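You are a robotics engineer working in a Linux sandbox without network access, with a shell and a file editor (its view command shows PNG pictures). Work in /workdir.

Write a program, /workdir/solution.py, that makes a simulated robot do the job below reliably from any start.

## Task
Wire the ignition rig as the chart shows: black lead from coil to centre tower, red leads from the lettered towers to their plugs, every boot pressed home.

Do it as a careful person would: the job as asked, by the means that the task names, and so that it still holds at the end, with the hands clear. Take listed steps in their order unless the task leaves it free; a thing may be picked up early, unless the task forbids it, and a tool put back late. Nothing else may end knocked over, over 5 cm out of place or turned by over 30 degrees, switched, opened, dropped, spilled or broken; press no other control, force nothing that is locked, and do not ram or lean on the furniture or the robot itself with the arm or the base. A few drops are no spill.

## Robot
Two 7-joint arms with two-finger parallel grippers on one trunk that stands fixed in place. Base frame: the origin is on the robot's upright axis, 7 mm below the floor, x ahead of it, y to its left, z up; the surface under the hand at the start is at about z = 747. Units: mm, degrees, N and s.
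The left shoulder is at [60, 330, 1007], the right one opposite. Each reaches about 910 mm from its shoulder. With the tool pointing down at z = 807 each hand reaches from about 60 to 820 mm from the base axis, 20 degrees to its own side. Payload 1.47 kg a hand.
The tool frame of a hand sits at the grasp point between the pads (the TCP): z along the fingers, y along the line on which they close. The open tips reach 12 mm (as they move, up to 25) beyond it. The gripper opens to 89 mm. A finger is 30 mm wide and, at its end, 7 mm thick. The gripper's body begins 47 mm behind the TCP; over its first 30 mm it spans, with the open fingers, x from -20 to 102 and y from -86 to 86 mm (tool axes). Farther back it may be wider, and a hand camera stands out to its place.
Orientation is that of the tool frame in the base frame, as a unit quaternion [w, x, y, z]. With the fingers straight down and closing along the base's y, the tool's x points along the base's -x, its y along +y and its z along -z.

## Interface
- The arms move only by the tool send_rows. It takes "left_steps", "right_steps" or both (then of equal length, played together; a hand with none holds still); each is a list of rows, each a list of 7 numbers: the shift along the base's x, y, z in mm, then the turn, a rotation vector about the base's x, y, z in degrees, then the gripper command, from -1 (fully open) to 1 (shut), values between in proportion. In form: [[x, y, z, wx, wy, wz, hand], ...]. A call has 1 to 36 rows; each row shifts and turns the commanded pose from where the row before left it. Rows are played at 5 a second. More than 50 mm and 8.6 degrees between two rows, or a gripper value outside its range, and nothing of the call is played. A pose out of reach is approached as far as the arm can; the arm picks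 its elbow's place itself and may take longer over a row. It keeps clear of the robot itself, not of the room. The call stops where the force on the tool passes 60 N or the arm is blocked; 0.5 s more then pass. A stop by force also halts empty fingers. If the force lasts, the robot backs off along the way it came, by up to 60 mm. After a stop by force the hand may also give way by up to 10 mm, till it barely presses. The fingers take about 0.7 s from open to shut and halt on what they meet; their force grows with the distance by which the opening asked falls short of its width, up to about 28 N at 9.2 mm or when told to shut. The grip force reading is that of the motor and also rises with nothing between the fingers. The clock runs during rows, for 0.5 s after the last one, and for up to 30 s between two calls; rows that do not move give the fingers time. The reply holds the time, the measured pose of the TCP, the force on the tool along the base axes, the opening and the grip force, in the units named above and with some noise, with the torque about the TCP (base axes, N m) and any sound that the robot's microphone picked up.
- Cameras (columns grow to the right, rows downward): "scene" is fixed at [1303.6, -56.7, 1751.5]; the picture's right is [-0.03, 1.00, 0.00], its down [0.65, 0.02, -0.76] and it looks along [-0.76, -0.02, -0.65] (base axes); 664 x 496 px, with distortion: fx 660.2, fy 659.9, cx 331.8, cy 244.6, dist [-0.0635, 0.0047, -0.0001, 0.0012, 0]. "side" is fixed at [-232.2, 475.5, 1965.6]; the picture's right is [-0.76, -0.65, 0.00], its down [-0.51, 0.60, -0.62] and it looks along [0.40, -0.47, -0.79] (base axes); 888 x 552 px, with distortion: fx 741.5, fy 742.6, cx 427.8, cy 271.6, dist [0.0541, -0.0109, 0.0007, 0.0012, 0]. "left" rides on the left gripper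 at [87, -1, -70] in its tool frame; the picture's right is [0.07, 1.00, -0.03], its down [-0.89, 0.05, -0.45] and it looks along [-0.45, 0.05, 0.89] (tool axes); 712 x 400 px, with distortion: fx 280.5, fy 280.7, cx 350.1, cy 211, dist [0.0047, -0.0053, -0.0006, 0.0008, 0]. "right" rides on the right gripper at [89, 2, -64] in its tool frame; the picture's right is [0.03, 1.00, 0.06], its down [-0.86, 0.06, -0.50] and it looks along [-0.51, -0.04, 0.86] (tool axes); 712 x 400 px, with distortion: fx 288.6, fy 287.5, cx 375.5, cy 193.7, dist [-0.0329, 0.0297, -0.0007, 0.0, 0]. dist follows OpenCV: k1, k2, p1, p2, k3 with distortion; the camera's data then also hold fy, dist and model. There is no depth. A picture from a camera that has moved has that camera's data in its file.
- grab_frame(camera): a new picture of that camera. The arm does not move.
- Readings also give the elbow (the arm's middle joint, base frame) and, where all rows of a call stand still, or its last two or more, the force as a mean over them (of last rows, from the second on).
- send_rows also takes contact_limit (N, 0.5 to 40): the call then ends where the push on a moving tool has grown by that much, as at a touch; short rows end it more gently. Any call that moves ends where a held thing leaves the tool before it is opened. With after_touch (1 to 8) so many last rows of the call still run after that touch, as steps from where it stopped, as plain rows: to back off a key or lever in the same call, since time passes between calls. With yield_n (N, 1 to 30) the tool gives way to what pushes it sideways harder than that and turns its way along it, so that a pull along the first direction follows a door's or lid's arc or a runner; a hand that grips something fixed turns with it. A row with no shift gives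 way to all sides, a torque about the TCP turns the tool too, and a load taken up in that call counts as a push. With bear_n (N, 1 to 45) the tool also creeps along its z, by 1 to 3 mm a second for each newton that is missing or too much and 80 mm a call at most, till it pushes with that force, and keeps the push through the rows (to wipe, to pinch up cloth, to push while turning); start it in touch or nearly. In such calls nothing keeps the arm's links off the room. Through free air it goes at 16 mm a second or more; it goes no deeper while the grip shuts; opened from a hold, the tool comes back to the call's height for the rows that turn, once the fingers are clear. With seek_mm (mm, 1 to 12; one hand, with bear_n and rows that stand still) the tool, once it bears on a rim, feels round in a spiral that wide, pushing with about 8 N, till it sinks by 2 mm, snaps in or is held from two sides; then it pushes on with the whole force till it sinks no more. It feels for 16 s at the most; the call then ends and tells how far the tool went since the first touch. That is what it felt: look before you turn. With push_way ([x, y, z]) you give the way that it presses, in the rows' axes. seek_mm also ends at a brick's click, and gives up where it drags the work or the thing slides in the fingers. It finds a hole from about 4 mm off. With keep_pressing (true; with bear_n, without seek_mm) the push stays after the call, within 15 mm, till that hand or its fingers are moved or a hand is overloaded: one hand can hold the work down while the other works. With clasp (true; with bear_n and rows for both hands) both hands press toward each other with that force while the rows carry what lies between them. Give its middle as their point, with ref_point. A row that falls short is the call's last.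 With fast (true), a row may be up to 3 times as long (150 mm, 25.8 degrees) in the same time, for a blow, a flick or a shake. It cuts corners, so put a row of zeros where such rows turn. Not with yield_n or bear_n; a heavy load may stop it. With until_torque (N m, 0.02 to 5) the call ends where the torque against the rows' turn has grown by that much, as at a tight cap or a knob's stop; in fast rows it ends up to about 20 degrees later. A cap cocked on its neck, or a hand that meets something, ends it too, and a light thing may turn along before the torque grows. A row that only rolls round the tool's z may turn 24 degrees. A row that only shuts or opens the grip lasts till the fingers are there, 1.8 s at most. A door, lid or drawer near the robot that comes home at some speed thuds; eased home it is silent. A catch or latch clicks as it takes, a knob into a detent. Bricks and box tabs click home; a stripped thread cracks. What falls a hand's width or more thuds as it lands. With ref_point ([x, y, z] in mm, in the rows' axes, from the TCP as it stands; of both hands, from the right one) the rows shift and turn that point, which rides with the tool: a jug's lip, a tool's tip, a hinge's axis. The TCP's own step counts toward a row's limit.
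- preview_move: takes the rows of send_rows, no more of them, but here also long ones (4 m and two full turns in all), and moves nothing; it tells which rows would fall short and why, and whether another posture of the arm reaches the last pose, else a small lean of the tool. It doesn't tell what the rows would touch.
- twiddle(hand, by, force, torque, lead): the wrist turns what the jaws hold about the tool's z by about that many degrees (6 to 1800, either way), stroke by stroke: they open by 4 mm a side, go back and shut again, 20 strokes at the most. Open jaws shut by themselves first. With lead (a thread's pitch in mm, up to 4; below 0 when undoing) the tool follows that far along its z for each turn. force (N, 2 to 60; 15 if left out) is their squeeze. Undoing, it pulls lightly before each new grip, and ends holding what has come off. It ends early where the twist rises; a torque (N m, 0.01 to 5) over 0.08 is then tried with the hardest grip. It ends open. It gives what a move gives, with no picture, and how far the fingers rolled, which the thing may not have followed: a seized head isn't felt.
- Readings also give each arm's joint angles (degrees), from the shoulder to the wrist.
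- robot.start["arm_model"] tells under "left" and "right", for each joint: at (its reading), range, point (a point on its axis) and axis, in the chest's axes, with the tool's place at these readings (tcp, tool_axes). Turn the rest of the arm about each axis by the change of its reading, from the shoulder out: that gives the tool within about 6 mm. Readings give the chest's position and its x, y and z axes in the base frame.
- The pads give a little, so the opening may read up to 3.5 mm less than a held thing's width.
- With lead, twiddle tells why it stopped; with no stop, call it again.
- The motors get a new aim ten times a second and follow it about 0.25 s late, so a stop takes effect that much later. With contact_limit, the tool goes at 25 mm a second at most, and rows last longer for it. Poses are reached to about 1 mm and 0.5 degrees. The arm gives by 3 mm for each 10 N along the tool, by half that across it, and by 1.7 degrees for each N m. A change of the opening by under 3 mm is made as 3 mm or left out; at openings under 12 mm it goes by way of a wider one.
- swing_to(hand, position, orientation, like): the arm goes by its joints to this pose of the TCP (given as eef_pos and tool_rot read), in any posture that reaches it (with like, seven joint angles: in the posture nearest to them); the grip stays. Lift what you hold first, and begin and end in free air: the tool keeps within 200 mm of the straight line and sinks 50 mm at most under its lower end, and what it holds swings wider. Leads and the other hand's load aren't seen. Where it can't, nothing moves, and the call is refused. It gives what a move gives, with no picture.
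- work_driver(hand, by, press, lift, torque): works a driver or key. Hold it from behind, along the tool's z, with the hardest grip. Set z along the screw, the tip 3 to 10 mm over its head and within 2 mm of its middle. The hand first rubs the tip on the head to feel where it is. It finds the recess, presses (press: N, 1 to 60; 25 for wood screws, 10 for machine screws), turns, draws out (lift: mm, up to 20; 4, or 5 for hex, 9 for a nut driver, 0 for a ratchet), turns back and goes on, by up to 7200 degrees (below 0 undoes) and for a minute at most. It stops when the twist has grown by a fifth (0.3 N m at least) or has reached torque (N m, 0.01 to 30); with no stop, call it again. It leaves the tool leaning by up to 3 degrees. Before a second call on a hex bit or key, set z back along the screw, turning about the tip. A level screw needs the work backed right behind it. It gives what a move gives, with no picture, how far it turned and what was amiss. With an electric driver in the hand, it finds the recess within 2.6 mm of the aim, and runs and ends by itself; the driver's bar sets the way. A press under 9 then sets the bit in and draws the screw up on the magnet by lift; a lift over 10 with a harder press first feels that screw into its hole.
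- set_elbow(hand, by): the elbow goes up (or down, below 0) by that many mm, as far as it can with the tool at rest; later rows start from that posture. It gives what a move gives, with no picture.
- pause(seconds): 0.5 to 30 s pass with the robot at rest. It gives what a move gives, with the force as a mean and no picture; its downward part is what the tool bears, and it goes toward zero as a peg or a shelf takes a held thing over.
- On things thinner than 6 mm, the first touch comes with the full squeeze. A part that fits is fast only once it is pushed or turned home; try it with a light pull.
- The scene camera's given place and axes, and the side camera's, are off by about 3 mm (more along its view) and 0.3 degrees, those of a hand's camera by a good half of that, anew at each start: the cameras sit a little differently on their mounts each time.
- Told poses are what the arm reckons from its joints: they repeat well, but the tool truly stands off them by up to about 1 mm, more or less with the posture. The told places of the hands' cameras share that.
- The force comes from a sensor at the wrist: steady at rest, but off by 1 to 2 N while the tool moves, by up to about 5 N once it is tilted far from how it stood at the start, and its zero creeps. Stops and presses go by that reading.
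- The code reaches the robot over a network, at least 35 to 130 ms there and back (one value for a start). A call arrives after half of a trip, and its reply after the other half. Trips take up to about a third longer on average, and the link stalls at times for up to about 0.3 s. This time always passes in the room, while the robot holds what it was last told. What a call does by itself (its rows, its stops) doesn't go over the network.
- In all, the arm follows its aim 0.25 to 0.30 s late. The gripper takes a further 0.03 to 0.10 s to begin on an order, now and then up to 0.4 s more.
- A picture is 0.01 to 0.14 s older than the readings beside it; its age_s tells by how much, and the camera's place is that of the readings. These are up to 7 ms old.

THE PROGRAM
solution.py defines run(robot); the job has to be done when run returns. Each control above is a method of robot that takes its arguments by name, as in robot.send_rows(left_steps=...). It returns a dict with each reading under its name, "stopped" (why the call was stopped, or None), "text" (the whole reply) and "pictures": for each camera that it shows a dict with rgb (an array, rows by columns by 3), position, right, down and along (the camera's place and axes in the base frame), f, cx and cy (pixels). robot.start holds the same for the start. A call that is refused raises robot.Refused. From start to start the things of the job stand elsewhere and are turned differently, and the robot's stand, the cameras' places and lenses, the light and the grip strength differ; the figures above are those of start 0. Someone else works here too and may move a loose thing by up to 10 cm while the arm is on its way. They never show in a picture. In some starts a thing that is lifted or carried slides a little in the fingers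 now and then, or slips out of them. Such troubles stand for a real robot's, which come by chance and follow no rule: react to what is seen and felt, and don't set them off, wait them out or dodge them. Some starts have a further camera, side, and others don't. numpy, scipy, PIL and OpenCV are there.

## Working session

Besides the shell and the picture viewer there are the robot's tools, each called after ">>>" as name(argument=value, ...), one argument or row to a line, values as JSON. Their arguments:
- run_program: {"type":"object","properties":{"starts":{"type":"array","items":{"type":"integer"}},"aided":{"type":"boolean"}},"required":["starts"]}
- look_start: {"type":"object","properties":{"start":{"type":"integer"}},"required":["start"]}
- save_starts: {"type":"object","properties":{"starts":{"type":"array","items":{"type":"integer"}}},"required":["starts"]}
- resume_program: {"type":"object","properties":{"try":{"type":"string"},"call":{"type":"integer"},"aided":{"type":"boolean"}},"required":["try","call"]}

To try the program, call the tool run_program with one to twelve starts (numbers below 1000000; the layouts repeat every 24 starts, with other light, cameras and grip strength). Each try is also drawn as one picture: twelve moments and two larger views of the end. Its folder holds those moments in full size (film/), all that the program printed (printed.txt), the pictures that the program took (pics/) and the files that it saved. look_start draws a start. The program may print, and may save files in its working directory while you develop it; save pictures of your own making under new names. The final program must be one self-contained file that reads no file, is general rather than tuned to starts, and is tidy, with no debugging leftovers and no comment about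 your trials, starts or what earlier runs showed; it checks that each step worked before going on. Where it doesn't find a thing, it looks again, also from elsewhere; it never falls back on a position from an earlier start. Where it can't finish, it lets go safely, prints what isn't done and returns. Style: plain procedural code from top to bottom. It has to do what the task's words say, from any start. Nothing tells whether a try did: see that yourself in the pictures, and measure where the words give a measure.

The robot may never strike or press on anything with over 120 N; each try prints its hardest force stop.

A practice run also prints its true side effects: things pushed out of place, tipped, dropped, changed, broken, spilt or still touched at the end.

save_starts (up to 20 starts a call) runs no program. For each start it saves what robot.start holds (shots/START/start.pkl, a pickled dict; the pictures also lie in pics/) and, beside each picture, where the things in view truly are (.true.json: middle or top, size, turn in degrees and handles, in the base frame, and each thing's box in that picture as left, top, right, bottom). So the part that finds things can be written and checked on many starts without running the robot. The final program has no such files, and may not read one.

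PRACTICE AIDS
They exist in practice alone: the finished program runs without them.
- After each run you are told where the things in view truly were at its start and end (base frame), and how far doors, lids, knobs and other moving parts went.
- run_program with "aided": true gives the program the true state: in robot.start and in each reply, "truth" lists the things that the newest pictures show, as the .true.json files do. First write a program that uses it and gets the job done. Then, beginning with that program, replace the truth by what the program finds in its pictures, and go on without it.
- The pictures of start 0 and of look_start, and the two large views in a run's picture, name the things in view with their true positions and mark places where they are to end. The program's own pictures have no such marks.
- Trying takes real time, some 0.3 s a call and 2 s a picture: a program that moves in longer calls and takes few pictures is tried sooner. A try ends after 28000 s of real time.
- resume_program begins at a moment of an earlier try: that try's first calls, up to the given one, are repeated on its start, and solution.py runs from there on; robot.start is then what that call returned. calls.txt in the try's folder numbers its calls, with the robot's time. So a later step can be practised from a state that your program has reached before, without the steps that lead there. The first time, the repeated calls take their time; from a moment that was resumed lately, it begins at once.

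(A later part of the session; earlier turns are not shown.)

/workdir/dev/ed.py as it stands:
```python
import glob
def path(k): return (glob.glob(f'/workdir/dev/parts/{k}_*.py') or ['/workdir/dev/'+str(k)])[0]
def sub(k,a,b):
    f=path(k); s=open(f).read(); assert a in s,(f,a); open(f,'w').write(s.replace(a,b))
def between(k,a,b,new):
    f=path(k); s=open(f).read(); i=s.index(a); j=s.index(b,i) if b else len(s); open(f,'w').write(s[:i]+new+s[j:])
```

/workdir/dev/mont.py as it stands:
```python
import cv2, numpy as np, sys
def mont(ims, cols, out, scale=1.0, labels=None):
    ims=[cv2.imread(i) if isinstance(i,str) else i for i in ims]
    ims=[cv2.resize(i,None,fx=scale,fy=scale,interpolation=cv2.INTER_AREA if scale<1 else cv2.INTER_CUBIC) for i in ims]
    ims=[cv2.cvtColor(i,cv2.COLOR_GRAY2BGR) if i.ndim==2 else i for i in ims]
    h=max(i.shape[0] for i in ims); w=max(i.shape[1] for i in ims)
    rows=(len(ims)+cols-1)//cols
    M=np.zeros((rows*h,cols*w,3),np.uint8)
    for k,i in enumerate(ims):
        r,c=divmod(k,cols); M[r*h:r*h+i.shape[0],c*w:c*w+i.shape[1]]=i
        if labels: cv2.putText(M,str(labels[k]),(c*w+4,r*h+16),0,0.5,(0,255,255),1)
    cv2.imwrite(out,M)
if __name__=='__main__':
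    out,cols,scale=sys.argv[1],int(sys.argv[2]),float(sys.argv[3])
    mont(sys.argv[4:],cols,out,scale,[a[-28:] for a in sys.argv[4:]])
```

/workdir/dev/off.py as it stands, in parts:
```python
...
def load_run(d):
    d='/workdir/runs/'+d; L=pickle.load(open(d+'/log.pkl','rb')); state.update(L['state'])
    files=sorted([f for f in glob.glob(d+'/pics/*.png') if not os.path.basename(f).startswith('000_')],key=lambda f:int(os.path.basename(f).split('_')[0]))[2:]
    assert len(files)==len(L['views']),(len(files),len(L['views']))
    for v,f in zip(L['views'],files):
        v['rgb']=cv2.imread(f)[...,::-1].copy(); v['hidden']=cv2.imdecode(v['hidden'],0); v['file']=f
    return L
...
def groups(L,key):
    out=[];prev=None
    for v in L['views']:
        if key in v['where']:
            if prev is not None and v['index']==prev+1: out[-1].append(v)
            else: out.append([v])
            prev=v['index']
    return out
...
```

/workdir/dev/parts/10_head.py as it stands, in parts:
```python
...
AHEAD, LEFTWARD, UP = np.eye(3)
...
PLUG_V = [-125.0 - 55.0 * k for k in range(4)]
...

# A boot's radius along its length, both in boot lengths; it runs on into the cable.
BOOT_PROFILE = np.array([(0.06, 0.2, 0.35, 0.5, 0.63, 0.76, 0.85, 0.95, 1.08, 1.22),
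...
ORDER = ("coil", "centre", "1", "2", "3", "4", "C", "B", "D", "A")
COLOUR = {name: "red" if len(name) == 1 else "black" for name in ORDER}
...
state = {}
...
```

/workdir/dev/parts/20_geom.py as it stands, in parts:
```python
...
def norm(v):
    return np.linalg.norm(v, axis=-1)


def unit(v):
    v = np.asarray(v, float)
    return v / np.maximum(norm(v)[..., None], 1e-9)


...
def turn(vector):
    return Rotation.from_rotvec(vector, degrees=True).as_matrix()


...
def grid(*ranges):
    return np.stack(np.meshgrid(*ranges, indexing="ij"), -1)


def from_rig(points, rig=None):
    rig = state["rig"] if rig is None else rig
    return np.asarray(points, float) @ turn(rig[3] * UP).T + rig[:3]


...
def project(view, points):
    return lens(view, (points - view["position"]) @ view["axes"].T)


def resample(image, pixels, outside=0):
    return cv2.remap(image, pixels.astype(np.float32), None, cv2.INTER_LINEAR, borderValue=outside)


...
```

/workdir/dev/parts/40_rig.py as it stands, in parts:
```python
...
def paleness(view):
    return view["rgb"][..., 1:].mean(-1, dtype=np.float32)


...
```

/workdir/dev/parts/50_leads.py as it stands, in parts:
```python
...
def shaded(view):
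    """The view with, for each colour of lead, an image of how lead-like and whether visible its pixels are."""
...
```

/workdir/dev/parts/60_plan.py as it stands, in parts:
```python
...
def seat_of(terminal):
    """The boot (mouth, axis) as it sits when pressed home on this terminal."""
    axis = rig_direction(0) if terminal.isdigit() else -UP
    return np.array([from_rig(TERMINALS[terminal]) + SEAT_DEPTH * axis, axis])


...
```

View /workdir/v/a.png

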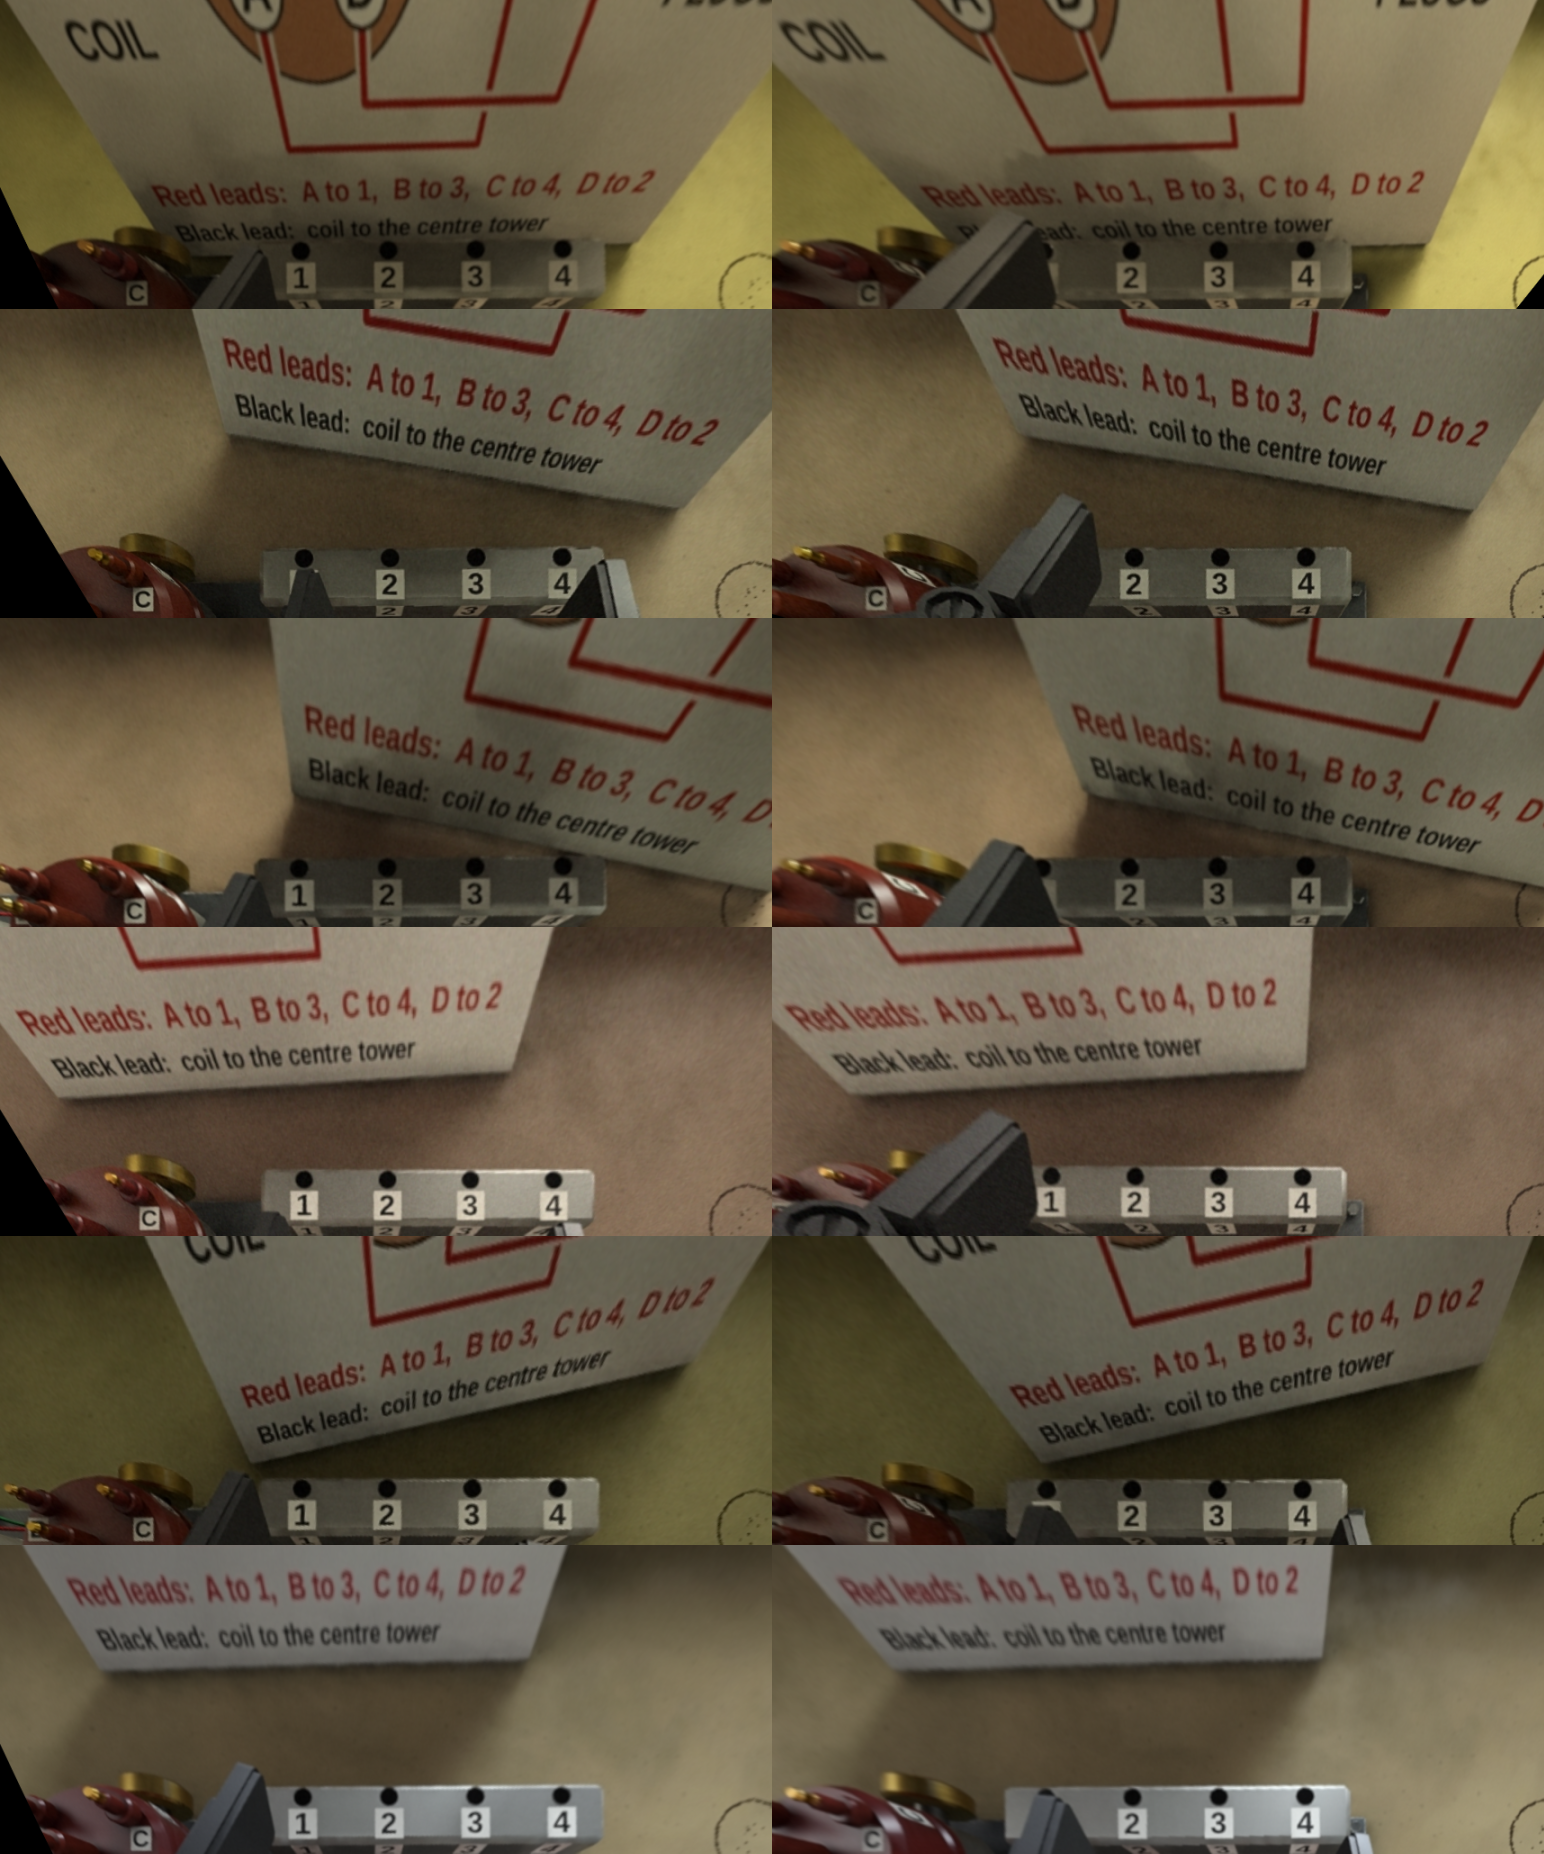

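```bash
cd /workdir/dev && cat > parts/45_chart.py <<'E'
# ---------------------------------------------------------------- reading the chart

def find_red_line(view):
    """Start and end of the chart's line of red text, which is the longest level run of red strokes."""
    red, green, _ = np.moveaxis(cv2.GaussianBlur(view["rgb"].astype(np.float32), (0, 0), 0.8), -1, 0)
    ink = cv2.morphologyEx((red - green) / (red + green + 10), cv2.MORPH_TOPHAT, np.ones((1, 13)))
    plane, best = grid(range(-130, 150), range(450, -450, -1), [CHART_LINE_HEIGHT])[:, :, 0], (0, None, None)
    for yaw in np.arange(-25, 25, 0.5):
        points = plane @ turn(yaw * UP).T + (160, -200, 0)
        strokes = resample(ink, project(view, from_rig(points))) * (points[..., 0] > 70)
        strokes = cv2.blur(np.clip(strokes - 0.04, 0, 0.15), (1, 15))
        runs = cv2.blur(strokes, (320, 3))
        row, column = np.unravel_index(runs.argmax(), runs.shape)
        if runs.max() >= best[0]:
            best = (runs.max(), points[row], strokes[row] * (abs(np.arange(runs.shape[1]) - column) < 200))
    return from_rig(best[1][best[2] >= 0.4 * best[0]][[0, -1]])


def match_numbers(view):
    """For each tower's number on the chart, how like each plug's own label it looks."""
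    start, end = find_red_line(view)
    onward, image = unit(end - start), paleness(view)
    size, upward = norm(end - start) / 300, turn(-CHART_LEAN * onward) @ UP
    cell, window = (grid(np.arange(-h, h + 0.1, 0.5), np.arange(-w, w + 0.1, 0.5)) for h, w in ((8, 5), (13, 9)))
    labels = [resample(image, project(view, from_rig((25, v, 90) + cell @ [AHEAD, -LEFTWARD]))) for v in PLUG_V]
    numbers = [resample(image, project(view, start + place * (end - start) + size * window @ [upward, onward]))
               for place in CHART_NUMBER_PLACES]
    state["debug"] = labels + numbers  #DEBUG
    return np.array([[cv2.matchTemplate(number, label, cv2.TM_CCOEFF_NORMED).max() for label in labels]
                     for number in numbers])


E
python3 - <<'E'
from ed import *
sub(10,"# A boot's radius",'''# The chart's line "Red leads: A to _, B to _, C to _, D to _": its height, and where along it the numbers stand.
CHART_LINE_HEIGHT, CHART_LEAN = 50, 25
CHART_NUMBER_PLACES = (0.43, 0.615, 0.8, 0.986)

# A boot's radius''')
E
cat > t17.py <<'E'
from off import *
np.set_printoptions(precision=2)
ims=[]
for d in sorted(glob.glob('../runs/'+sys.argv[1])):
    L=load_run(d[8:])
    for v in L['views']:
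        if 'read_chart' in v['where']:
            t=time.time(); M=match_numbers(v); T=M[range(4),[0,2,3,1]]; M2=M.copy(); M2[range(4),[0,2,3,1]]=-1
            print(d[8:],T,T-M2.max(1),round(time.time()-t,1))
            ims+=[cv2.normalize(i[::-1],None,0,255,cv2.NORM_MINMAX).astype(np.uint8) for i in state['debug']]
mont(ims[:160],16,'../v/a.png',2)
E
python3 t17.py '011_*'
```

```text
011_start0 [0.54 0.23 0.62 0.21] [-0.14 -0.36  0.11 -0.4 ] 1.6
011_start0 [0.34 0.12 0.42 0.55] [-0.07 -0.29  0.09 -0.14] 1.7
011_start1 [0.36 0.33 0.52 0.28] [ 0.04 -0.18  0.19 -0.24] 1.3
011_start1 [0.29 0.14 0.19 0.82] [-0.21 -0.12 -0.14  0.2 ] 1.3
011_start13 [0.32 0.32 0.13 0.81] [-0.34 -0.3  -0.41  0.12] 1.9
011_start13 [0.66 0.52 0.15 0.95] [-0.1  -0.06 -0.29  0.25] 1.8
011_start18 [0.87 0.36 0.74 0.5 ] [ 0.11 -0.33  0.27 -0.25] 1.3
011_start18 [0.01 0.07 0.28 0.31] [-0.27 -0.2   0.21 -0.25] 1.3
011_start21 [0.8  0.82 0.22 0.42] [ 0.12  0.2  -0.16 -0.2 ] 1.5
011_start21 [0.21 0.26 0.84 0.85] [-0.15 -0.11  0.34  0.18] 1.6
011_start4 [0.82 0.71 0.84 0.74] [0.18 0.01 0.33 0.11] 1.3
011_start4 [0.23 0.73 0.8  0.79] [-0.11  0.09  0.28  0.2 ] 1.3
```

View /workdir/v/a.png

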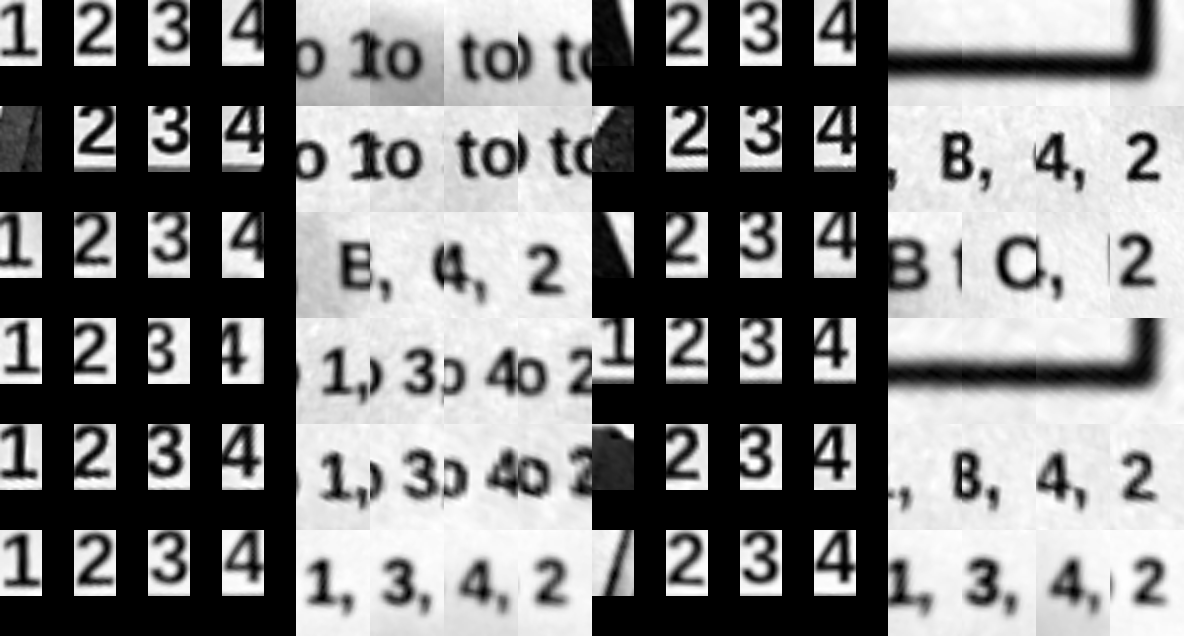

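```bash
cd /workdir/dev && cat > parts/45_chart.py <<'E'
# ---------------------------------------------------------------- reading the chart

def find_red_line(view):
    """Start and end of the chart's line of red text, found by the pattern of its words."""
    red, green, _ = np.moveaxis(cv2.GaussianBlur(view["rgb"].astype(np.float32), (0, 0), 1.2), -1, 0)
    ink = np.minimum(cv2.morphologyEx((red - green) / (red + green + 10), cv2.MORPH_TOPHAT, np.ones((25, 25))), 0.2)
    plane = grid(range(-130, 150, 2), range(460, -460, -2), [CHART_LINE_HEIGHT])[:, :, 0]
    best = (-np.inf, None)
    for yaw in range(-25, 26):
        points = plane @ turn(yaw * UP).T + (160, -200, 0)
        rows = cv2.blur(resample(ink, project(view, from_rig(points))) * (points[..., 0] > 70), (1, 5))
        for length in range(290, 390, 4):
            words = np.searchsorted(np.ravel(CHART_WORDS), 50 + 100 * np.arange(-200, 201, 2) / length) % 2
            match = cv2.filter2D(rows, -1, (words - np.convolve(words, np.ones(17) / 17, "same"))[None])
            if match.max() > best[0]:
                half = length / 2 * turn(yaw * UP)[:, 1]
                best = (match.max(), points.reshape(-1, 3)[match.argmax()] + [half, -half])
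    return from_rig(best[1])


def numeral_template(stroke):
    image = np.full((136, 88), 255, np.uint8)
    cv2.polylines(image, [np.int32(np.multiply(stroke, (5.3, 9)) + (17, 23))], False, 0, 17)
    return cv2.GaussianBlur(image.astype(np.float32), (0, 0), 7)[::4, ::4]


def match_numbers(view):
    """For each tower's number on the chart, how like each numeral it looks."""
    start, end = find_red_line(view)
    onward, image = unit(end - start), paleness(view)
    window = grid(range(-26, 27), range(-18, 19)) @ [turn(-CHART_LEAN * onward) @ UP, onward] * norm(end - start) / 620
    numbers = [resample(image, project(view, start + place / 100 * (end - start) + window)) for place in CHART_NUMBERS]
    state["debug"] = [numeral_template(s) for s in NUMERALS] + numbers; state["len"] = norm(end - start)  #DEBUG
    return np.array([[cv2.matchTemplate(number, numeral_template(stroke), cv2.TM_CCOEFF_NORMED).max()
                      for stroke in NUMERALS] for number in numbers])


E
python3 - <<'E'
from ed import *
between(10,"# The chart's line","# A boot's radius",'''# The chart's line "Red leads: A to _, B to _, C to _, D to _": its words and numbers in percent of its length.
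CHART_LINE_HEIGHT, CHART_LEAN = 50, 25
CHART_WORDS = [(0, 10), (12, 26.5)] + [(30 + 18.5 * k + a, 30 + 18.5 * k + b) for k in range(4)
                                       for a, b in ((0, 3.8), (5.3, 9.9), (11.4, 14.5))]
CHART_NUMBERS = (43, 61.5, 80, 98.5)
NUMERALS = (((1, 8), (5, 10), (5, 0), (1, 0), (10, 0)),
            ((0, 8), (3, 10), (7, 10), (9, 8), (8, 5), (2, 2), (0, 0), (10, 0)),
            ((0, 8), (3, 10), (7, 10), (9, 8), (8, 6), (4, 5), (9, 4), (10, 2), (7, 0), (3, 0), (0, 2)),
            ((8, 0), (8, 10), (0, 2.5), (11, 2.5)))

''')
E
sed -i "s/round(time.time()-t,1))/round(time.time()-t,1),round(state['len']))/" t17.py; python3 t17.py '011_*'
```

```text
011_start0 [0.91 0.85 0.96 0.86] [0.2  0.14 0.34 0.1 ] 3.0 386
011_start0 [0.91 0.85 0.94 0.88] [0.22 0.16 0.34 0.13] 3.0 386
011_start1 [0.91 0.88 0.93 0.82] [0.25 0.22 0.35 0.09] 2.9 386
011_start1 [0.89 0.85 0.92 0.82] [0.22 0.22 0.33 0.1 ] 2.9 386
011_start13 [0.71 0.63 0.63 0.2 ] [-0.08 -0.32 -0.08 -0.15] 3.0 386
011_start13 [0.62 0.37 0.   0.  ] [-0.3  -0.21  0.    0.  ] 3.0 386
011_start18 [0.91 0.89 0.95 0.87] [0.23 0.17 0.34 0.12] 3.1 374
011_start18 [0.9  0.87 0.95 0.86] [0.18 0.16 0.33 0.11] 3.1 378
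011_start21 [0.93 0.93 0.95 0.87] [0.24 0.2  0.37 0.06] 3.1 370
011_start21 [0.92 0.92 0.94 0.86] [0.21 0.21 0.3  0.12] 3.1 374
011_start4 [0.91 0.89 0.96 0.86] [0.18 0.13 0.36 0.1 ] 3.0 354
011_start4 [0.89 0.88 0.97 0.85] [0.12 0.13 0.37 0.11] 3.0 354
```

View /workdir/v/a.png

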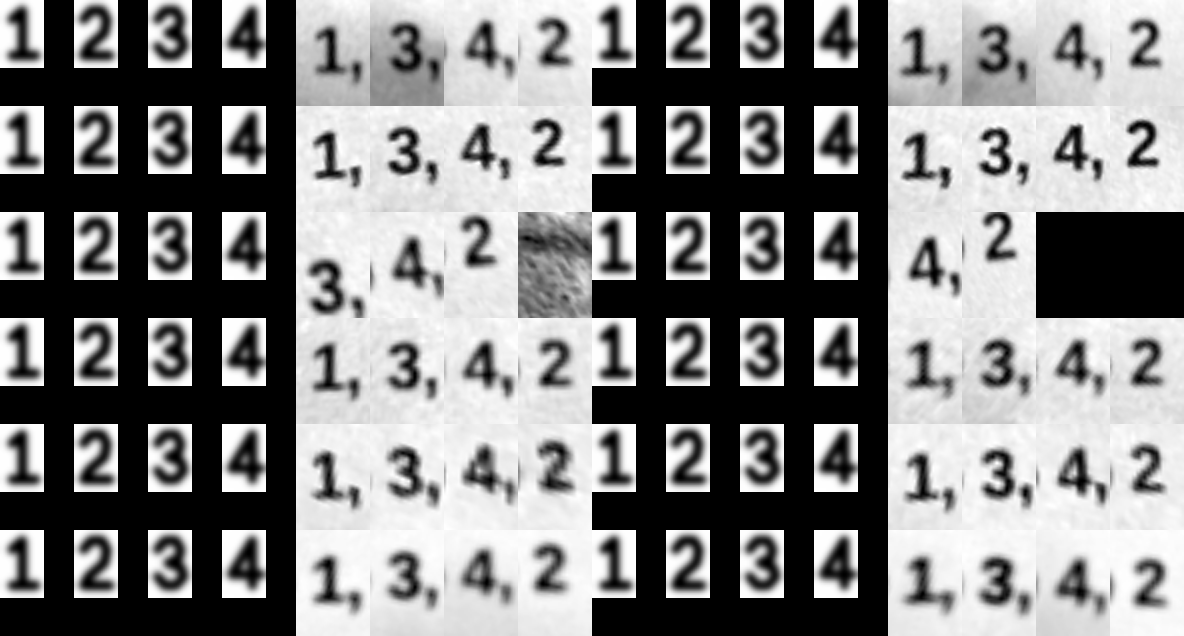

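```bash
cd /workdir/dev && python3 - <<'E'
from ed import *
sub(45,'range(290, 390, 4)','range(325, 445, 4)')
sub(45,'np.arange(-200, 201, 2)','np.arange(-240, 241, 2)')
E
python3 t17.py '011_start1*'; cat > t18.py <<'E'
from off import *
np.set_printoptions(precision=2)
def ev(views,name):
    mouth,axis=seat_of(name); pts=mouth-np.arange(10,50,5)[:,None]*axis
    s=np.array([resample(v[COLOUR[name]][...,0].copy(),project(v,pts[None]),np.nan)[0] for v in views])
    h=np.array([resample(v['hidden'],project(v,pts[None]),1)[0] for v in views]); s[h>0]=np.nan
    return np.nanmean(np.nanmin(s,0))
import warnings; warnings.simplefilter('ignore')
print(ORDER)
for d in sys.argv[1:]:
    L=load_run(d); print(d)
    for g in groups(L,'survey'):
        state['wired']=g[0]['wired']; views=[shaded(v) for v in g]
        if len(g[0]['wired']) in (0,2,5,7,8,9,10): print('  ',*[f"{ev(views,n):.2f}{'*' if n in g[0]['wired'] else ' '}" for n in ORDER])
E
python3 t18.py 010_start15 010_start2 010_start4 010_start6
```

```text
011_start1 [0.91 0.88 0.93 0.83] [0.25 0.23 0.35 0.1 ] 3.7 385
011_start1 [0.89 0.86 0.92 0.83] [0.21 0.23 0.34 0.11] 3.7 389
011_start13 [0.92 0.92 0.96 0.88] [0.22 0.2  0.36 0.12] 3.5 413
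011_start13 [0.82 0.92 0.93 0.86] [0.09 0.22 0.33 0.12] 3.5 413
011_start18 [0.92 0.9  0.96 0.87] [0.23 0.18 0.35 0.12] 3.5 373
011_start18 [0.9  0.85 0.94 0.83] [0.19 0.15 0.31 0.1 ] 3.5 381
('coil', 'centre', '1', '2', '3', '4', 'C', 'B', 'D', 'A')
010_start15
   0.04  0.18  0.00  0.00  0.00  0.00  0.00  0.00  0.00  0.01 
   0.87* 0.81* 0.00  0.00  0.00  0.00  0.01  0.00  0.00  0.00 
   0.87* 0.81* 1.00* 1.00* 1.00* 0.00  0.00  0.00  0.00  0.00 
   0.68* 0.28* 1.00* 1.00* 1.00* 0.99* 1.00* 0.01  0.00  0.00 
   0.84* 0.27* 1.00* 1.00* 1.00* 1.00* 0.99* 1.00* 0.00  0.08 
   0.75* 0.27* 1.00* 1.00* 0.97* 0.95* 0.98* 1.00* 0.93* 0.08 
   0.76* 0.28* 1.00* 0.98* 0.90* 0.97* 1.00* 1.00* 0.83* 1.00*
010_start2
   0.69  0.28  0.00  0.00  0.00  0.00  0.00  0.00  0.00  0.00 
   0.52* 0.93* 0.00  0.00  0.00  0.00  0.00  0.00  0.00  0.00 
   0.60* 0.93* 0.99* 0.99* 0.99* 0.00  0.00  0.00  0.00  0.00 
010_start4
   0.12  0.34  0.00  0.00  0.00  0.00  0.00  0.00  0.00  0.02 
   1.06* 1.01* 0.00  0.00  0.00  0.00  0.00  0.00  0.00  0.00 
   1.08* 1.02* 1.00* 1.00* 1.00* 0.00  0.00  0.00  0.00  0.00 
   0.94* 0.54* 0.99* 1.00* 1.00* 0.98* 1.00* 0.36  0.01  0.00 
   0.93* 0.57* 1.00* 1.00* 1.00* 1.00* 1.00* 0.38* 0.01  0.00 
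010_start6
   0.03  0.06  0.00  0.00  0.00  0.00  0.00  0.00  0.00  0.00 
   0.83* 0.95* 0.00  0.00  0.00  0.00  0.00  0.00  0.00  0.00 
   0.87* 0.97* 1.00* 1.00* 1.00* 0.00  0.00  0.00  0.00  0.00 
   0.83* 0.60* 1.00* 1.00* 1.00* 0.94* 0.98* 0.00  0.00  0.00 
   0.85* 0.37* 1.00* 1.00* 1.00* 0.95* 0.93* 0.92* 0.00  0.00 
   0.85* 0.50* 1.00* 1.00* 1.00* 0.95* 0.90* 0.96* 0.00* 0.00 
   0.89* 0.45* 1.00* 0.98* 1.00* 0.93* 0.93* 0.98* 0.00* 0.84*
```

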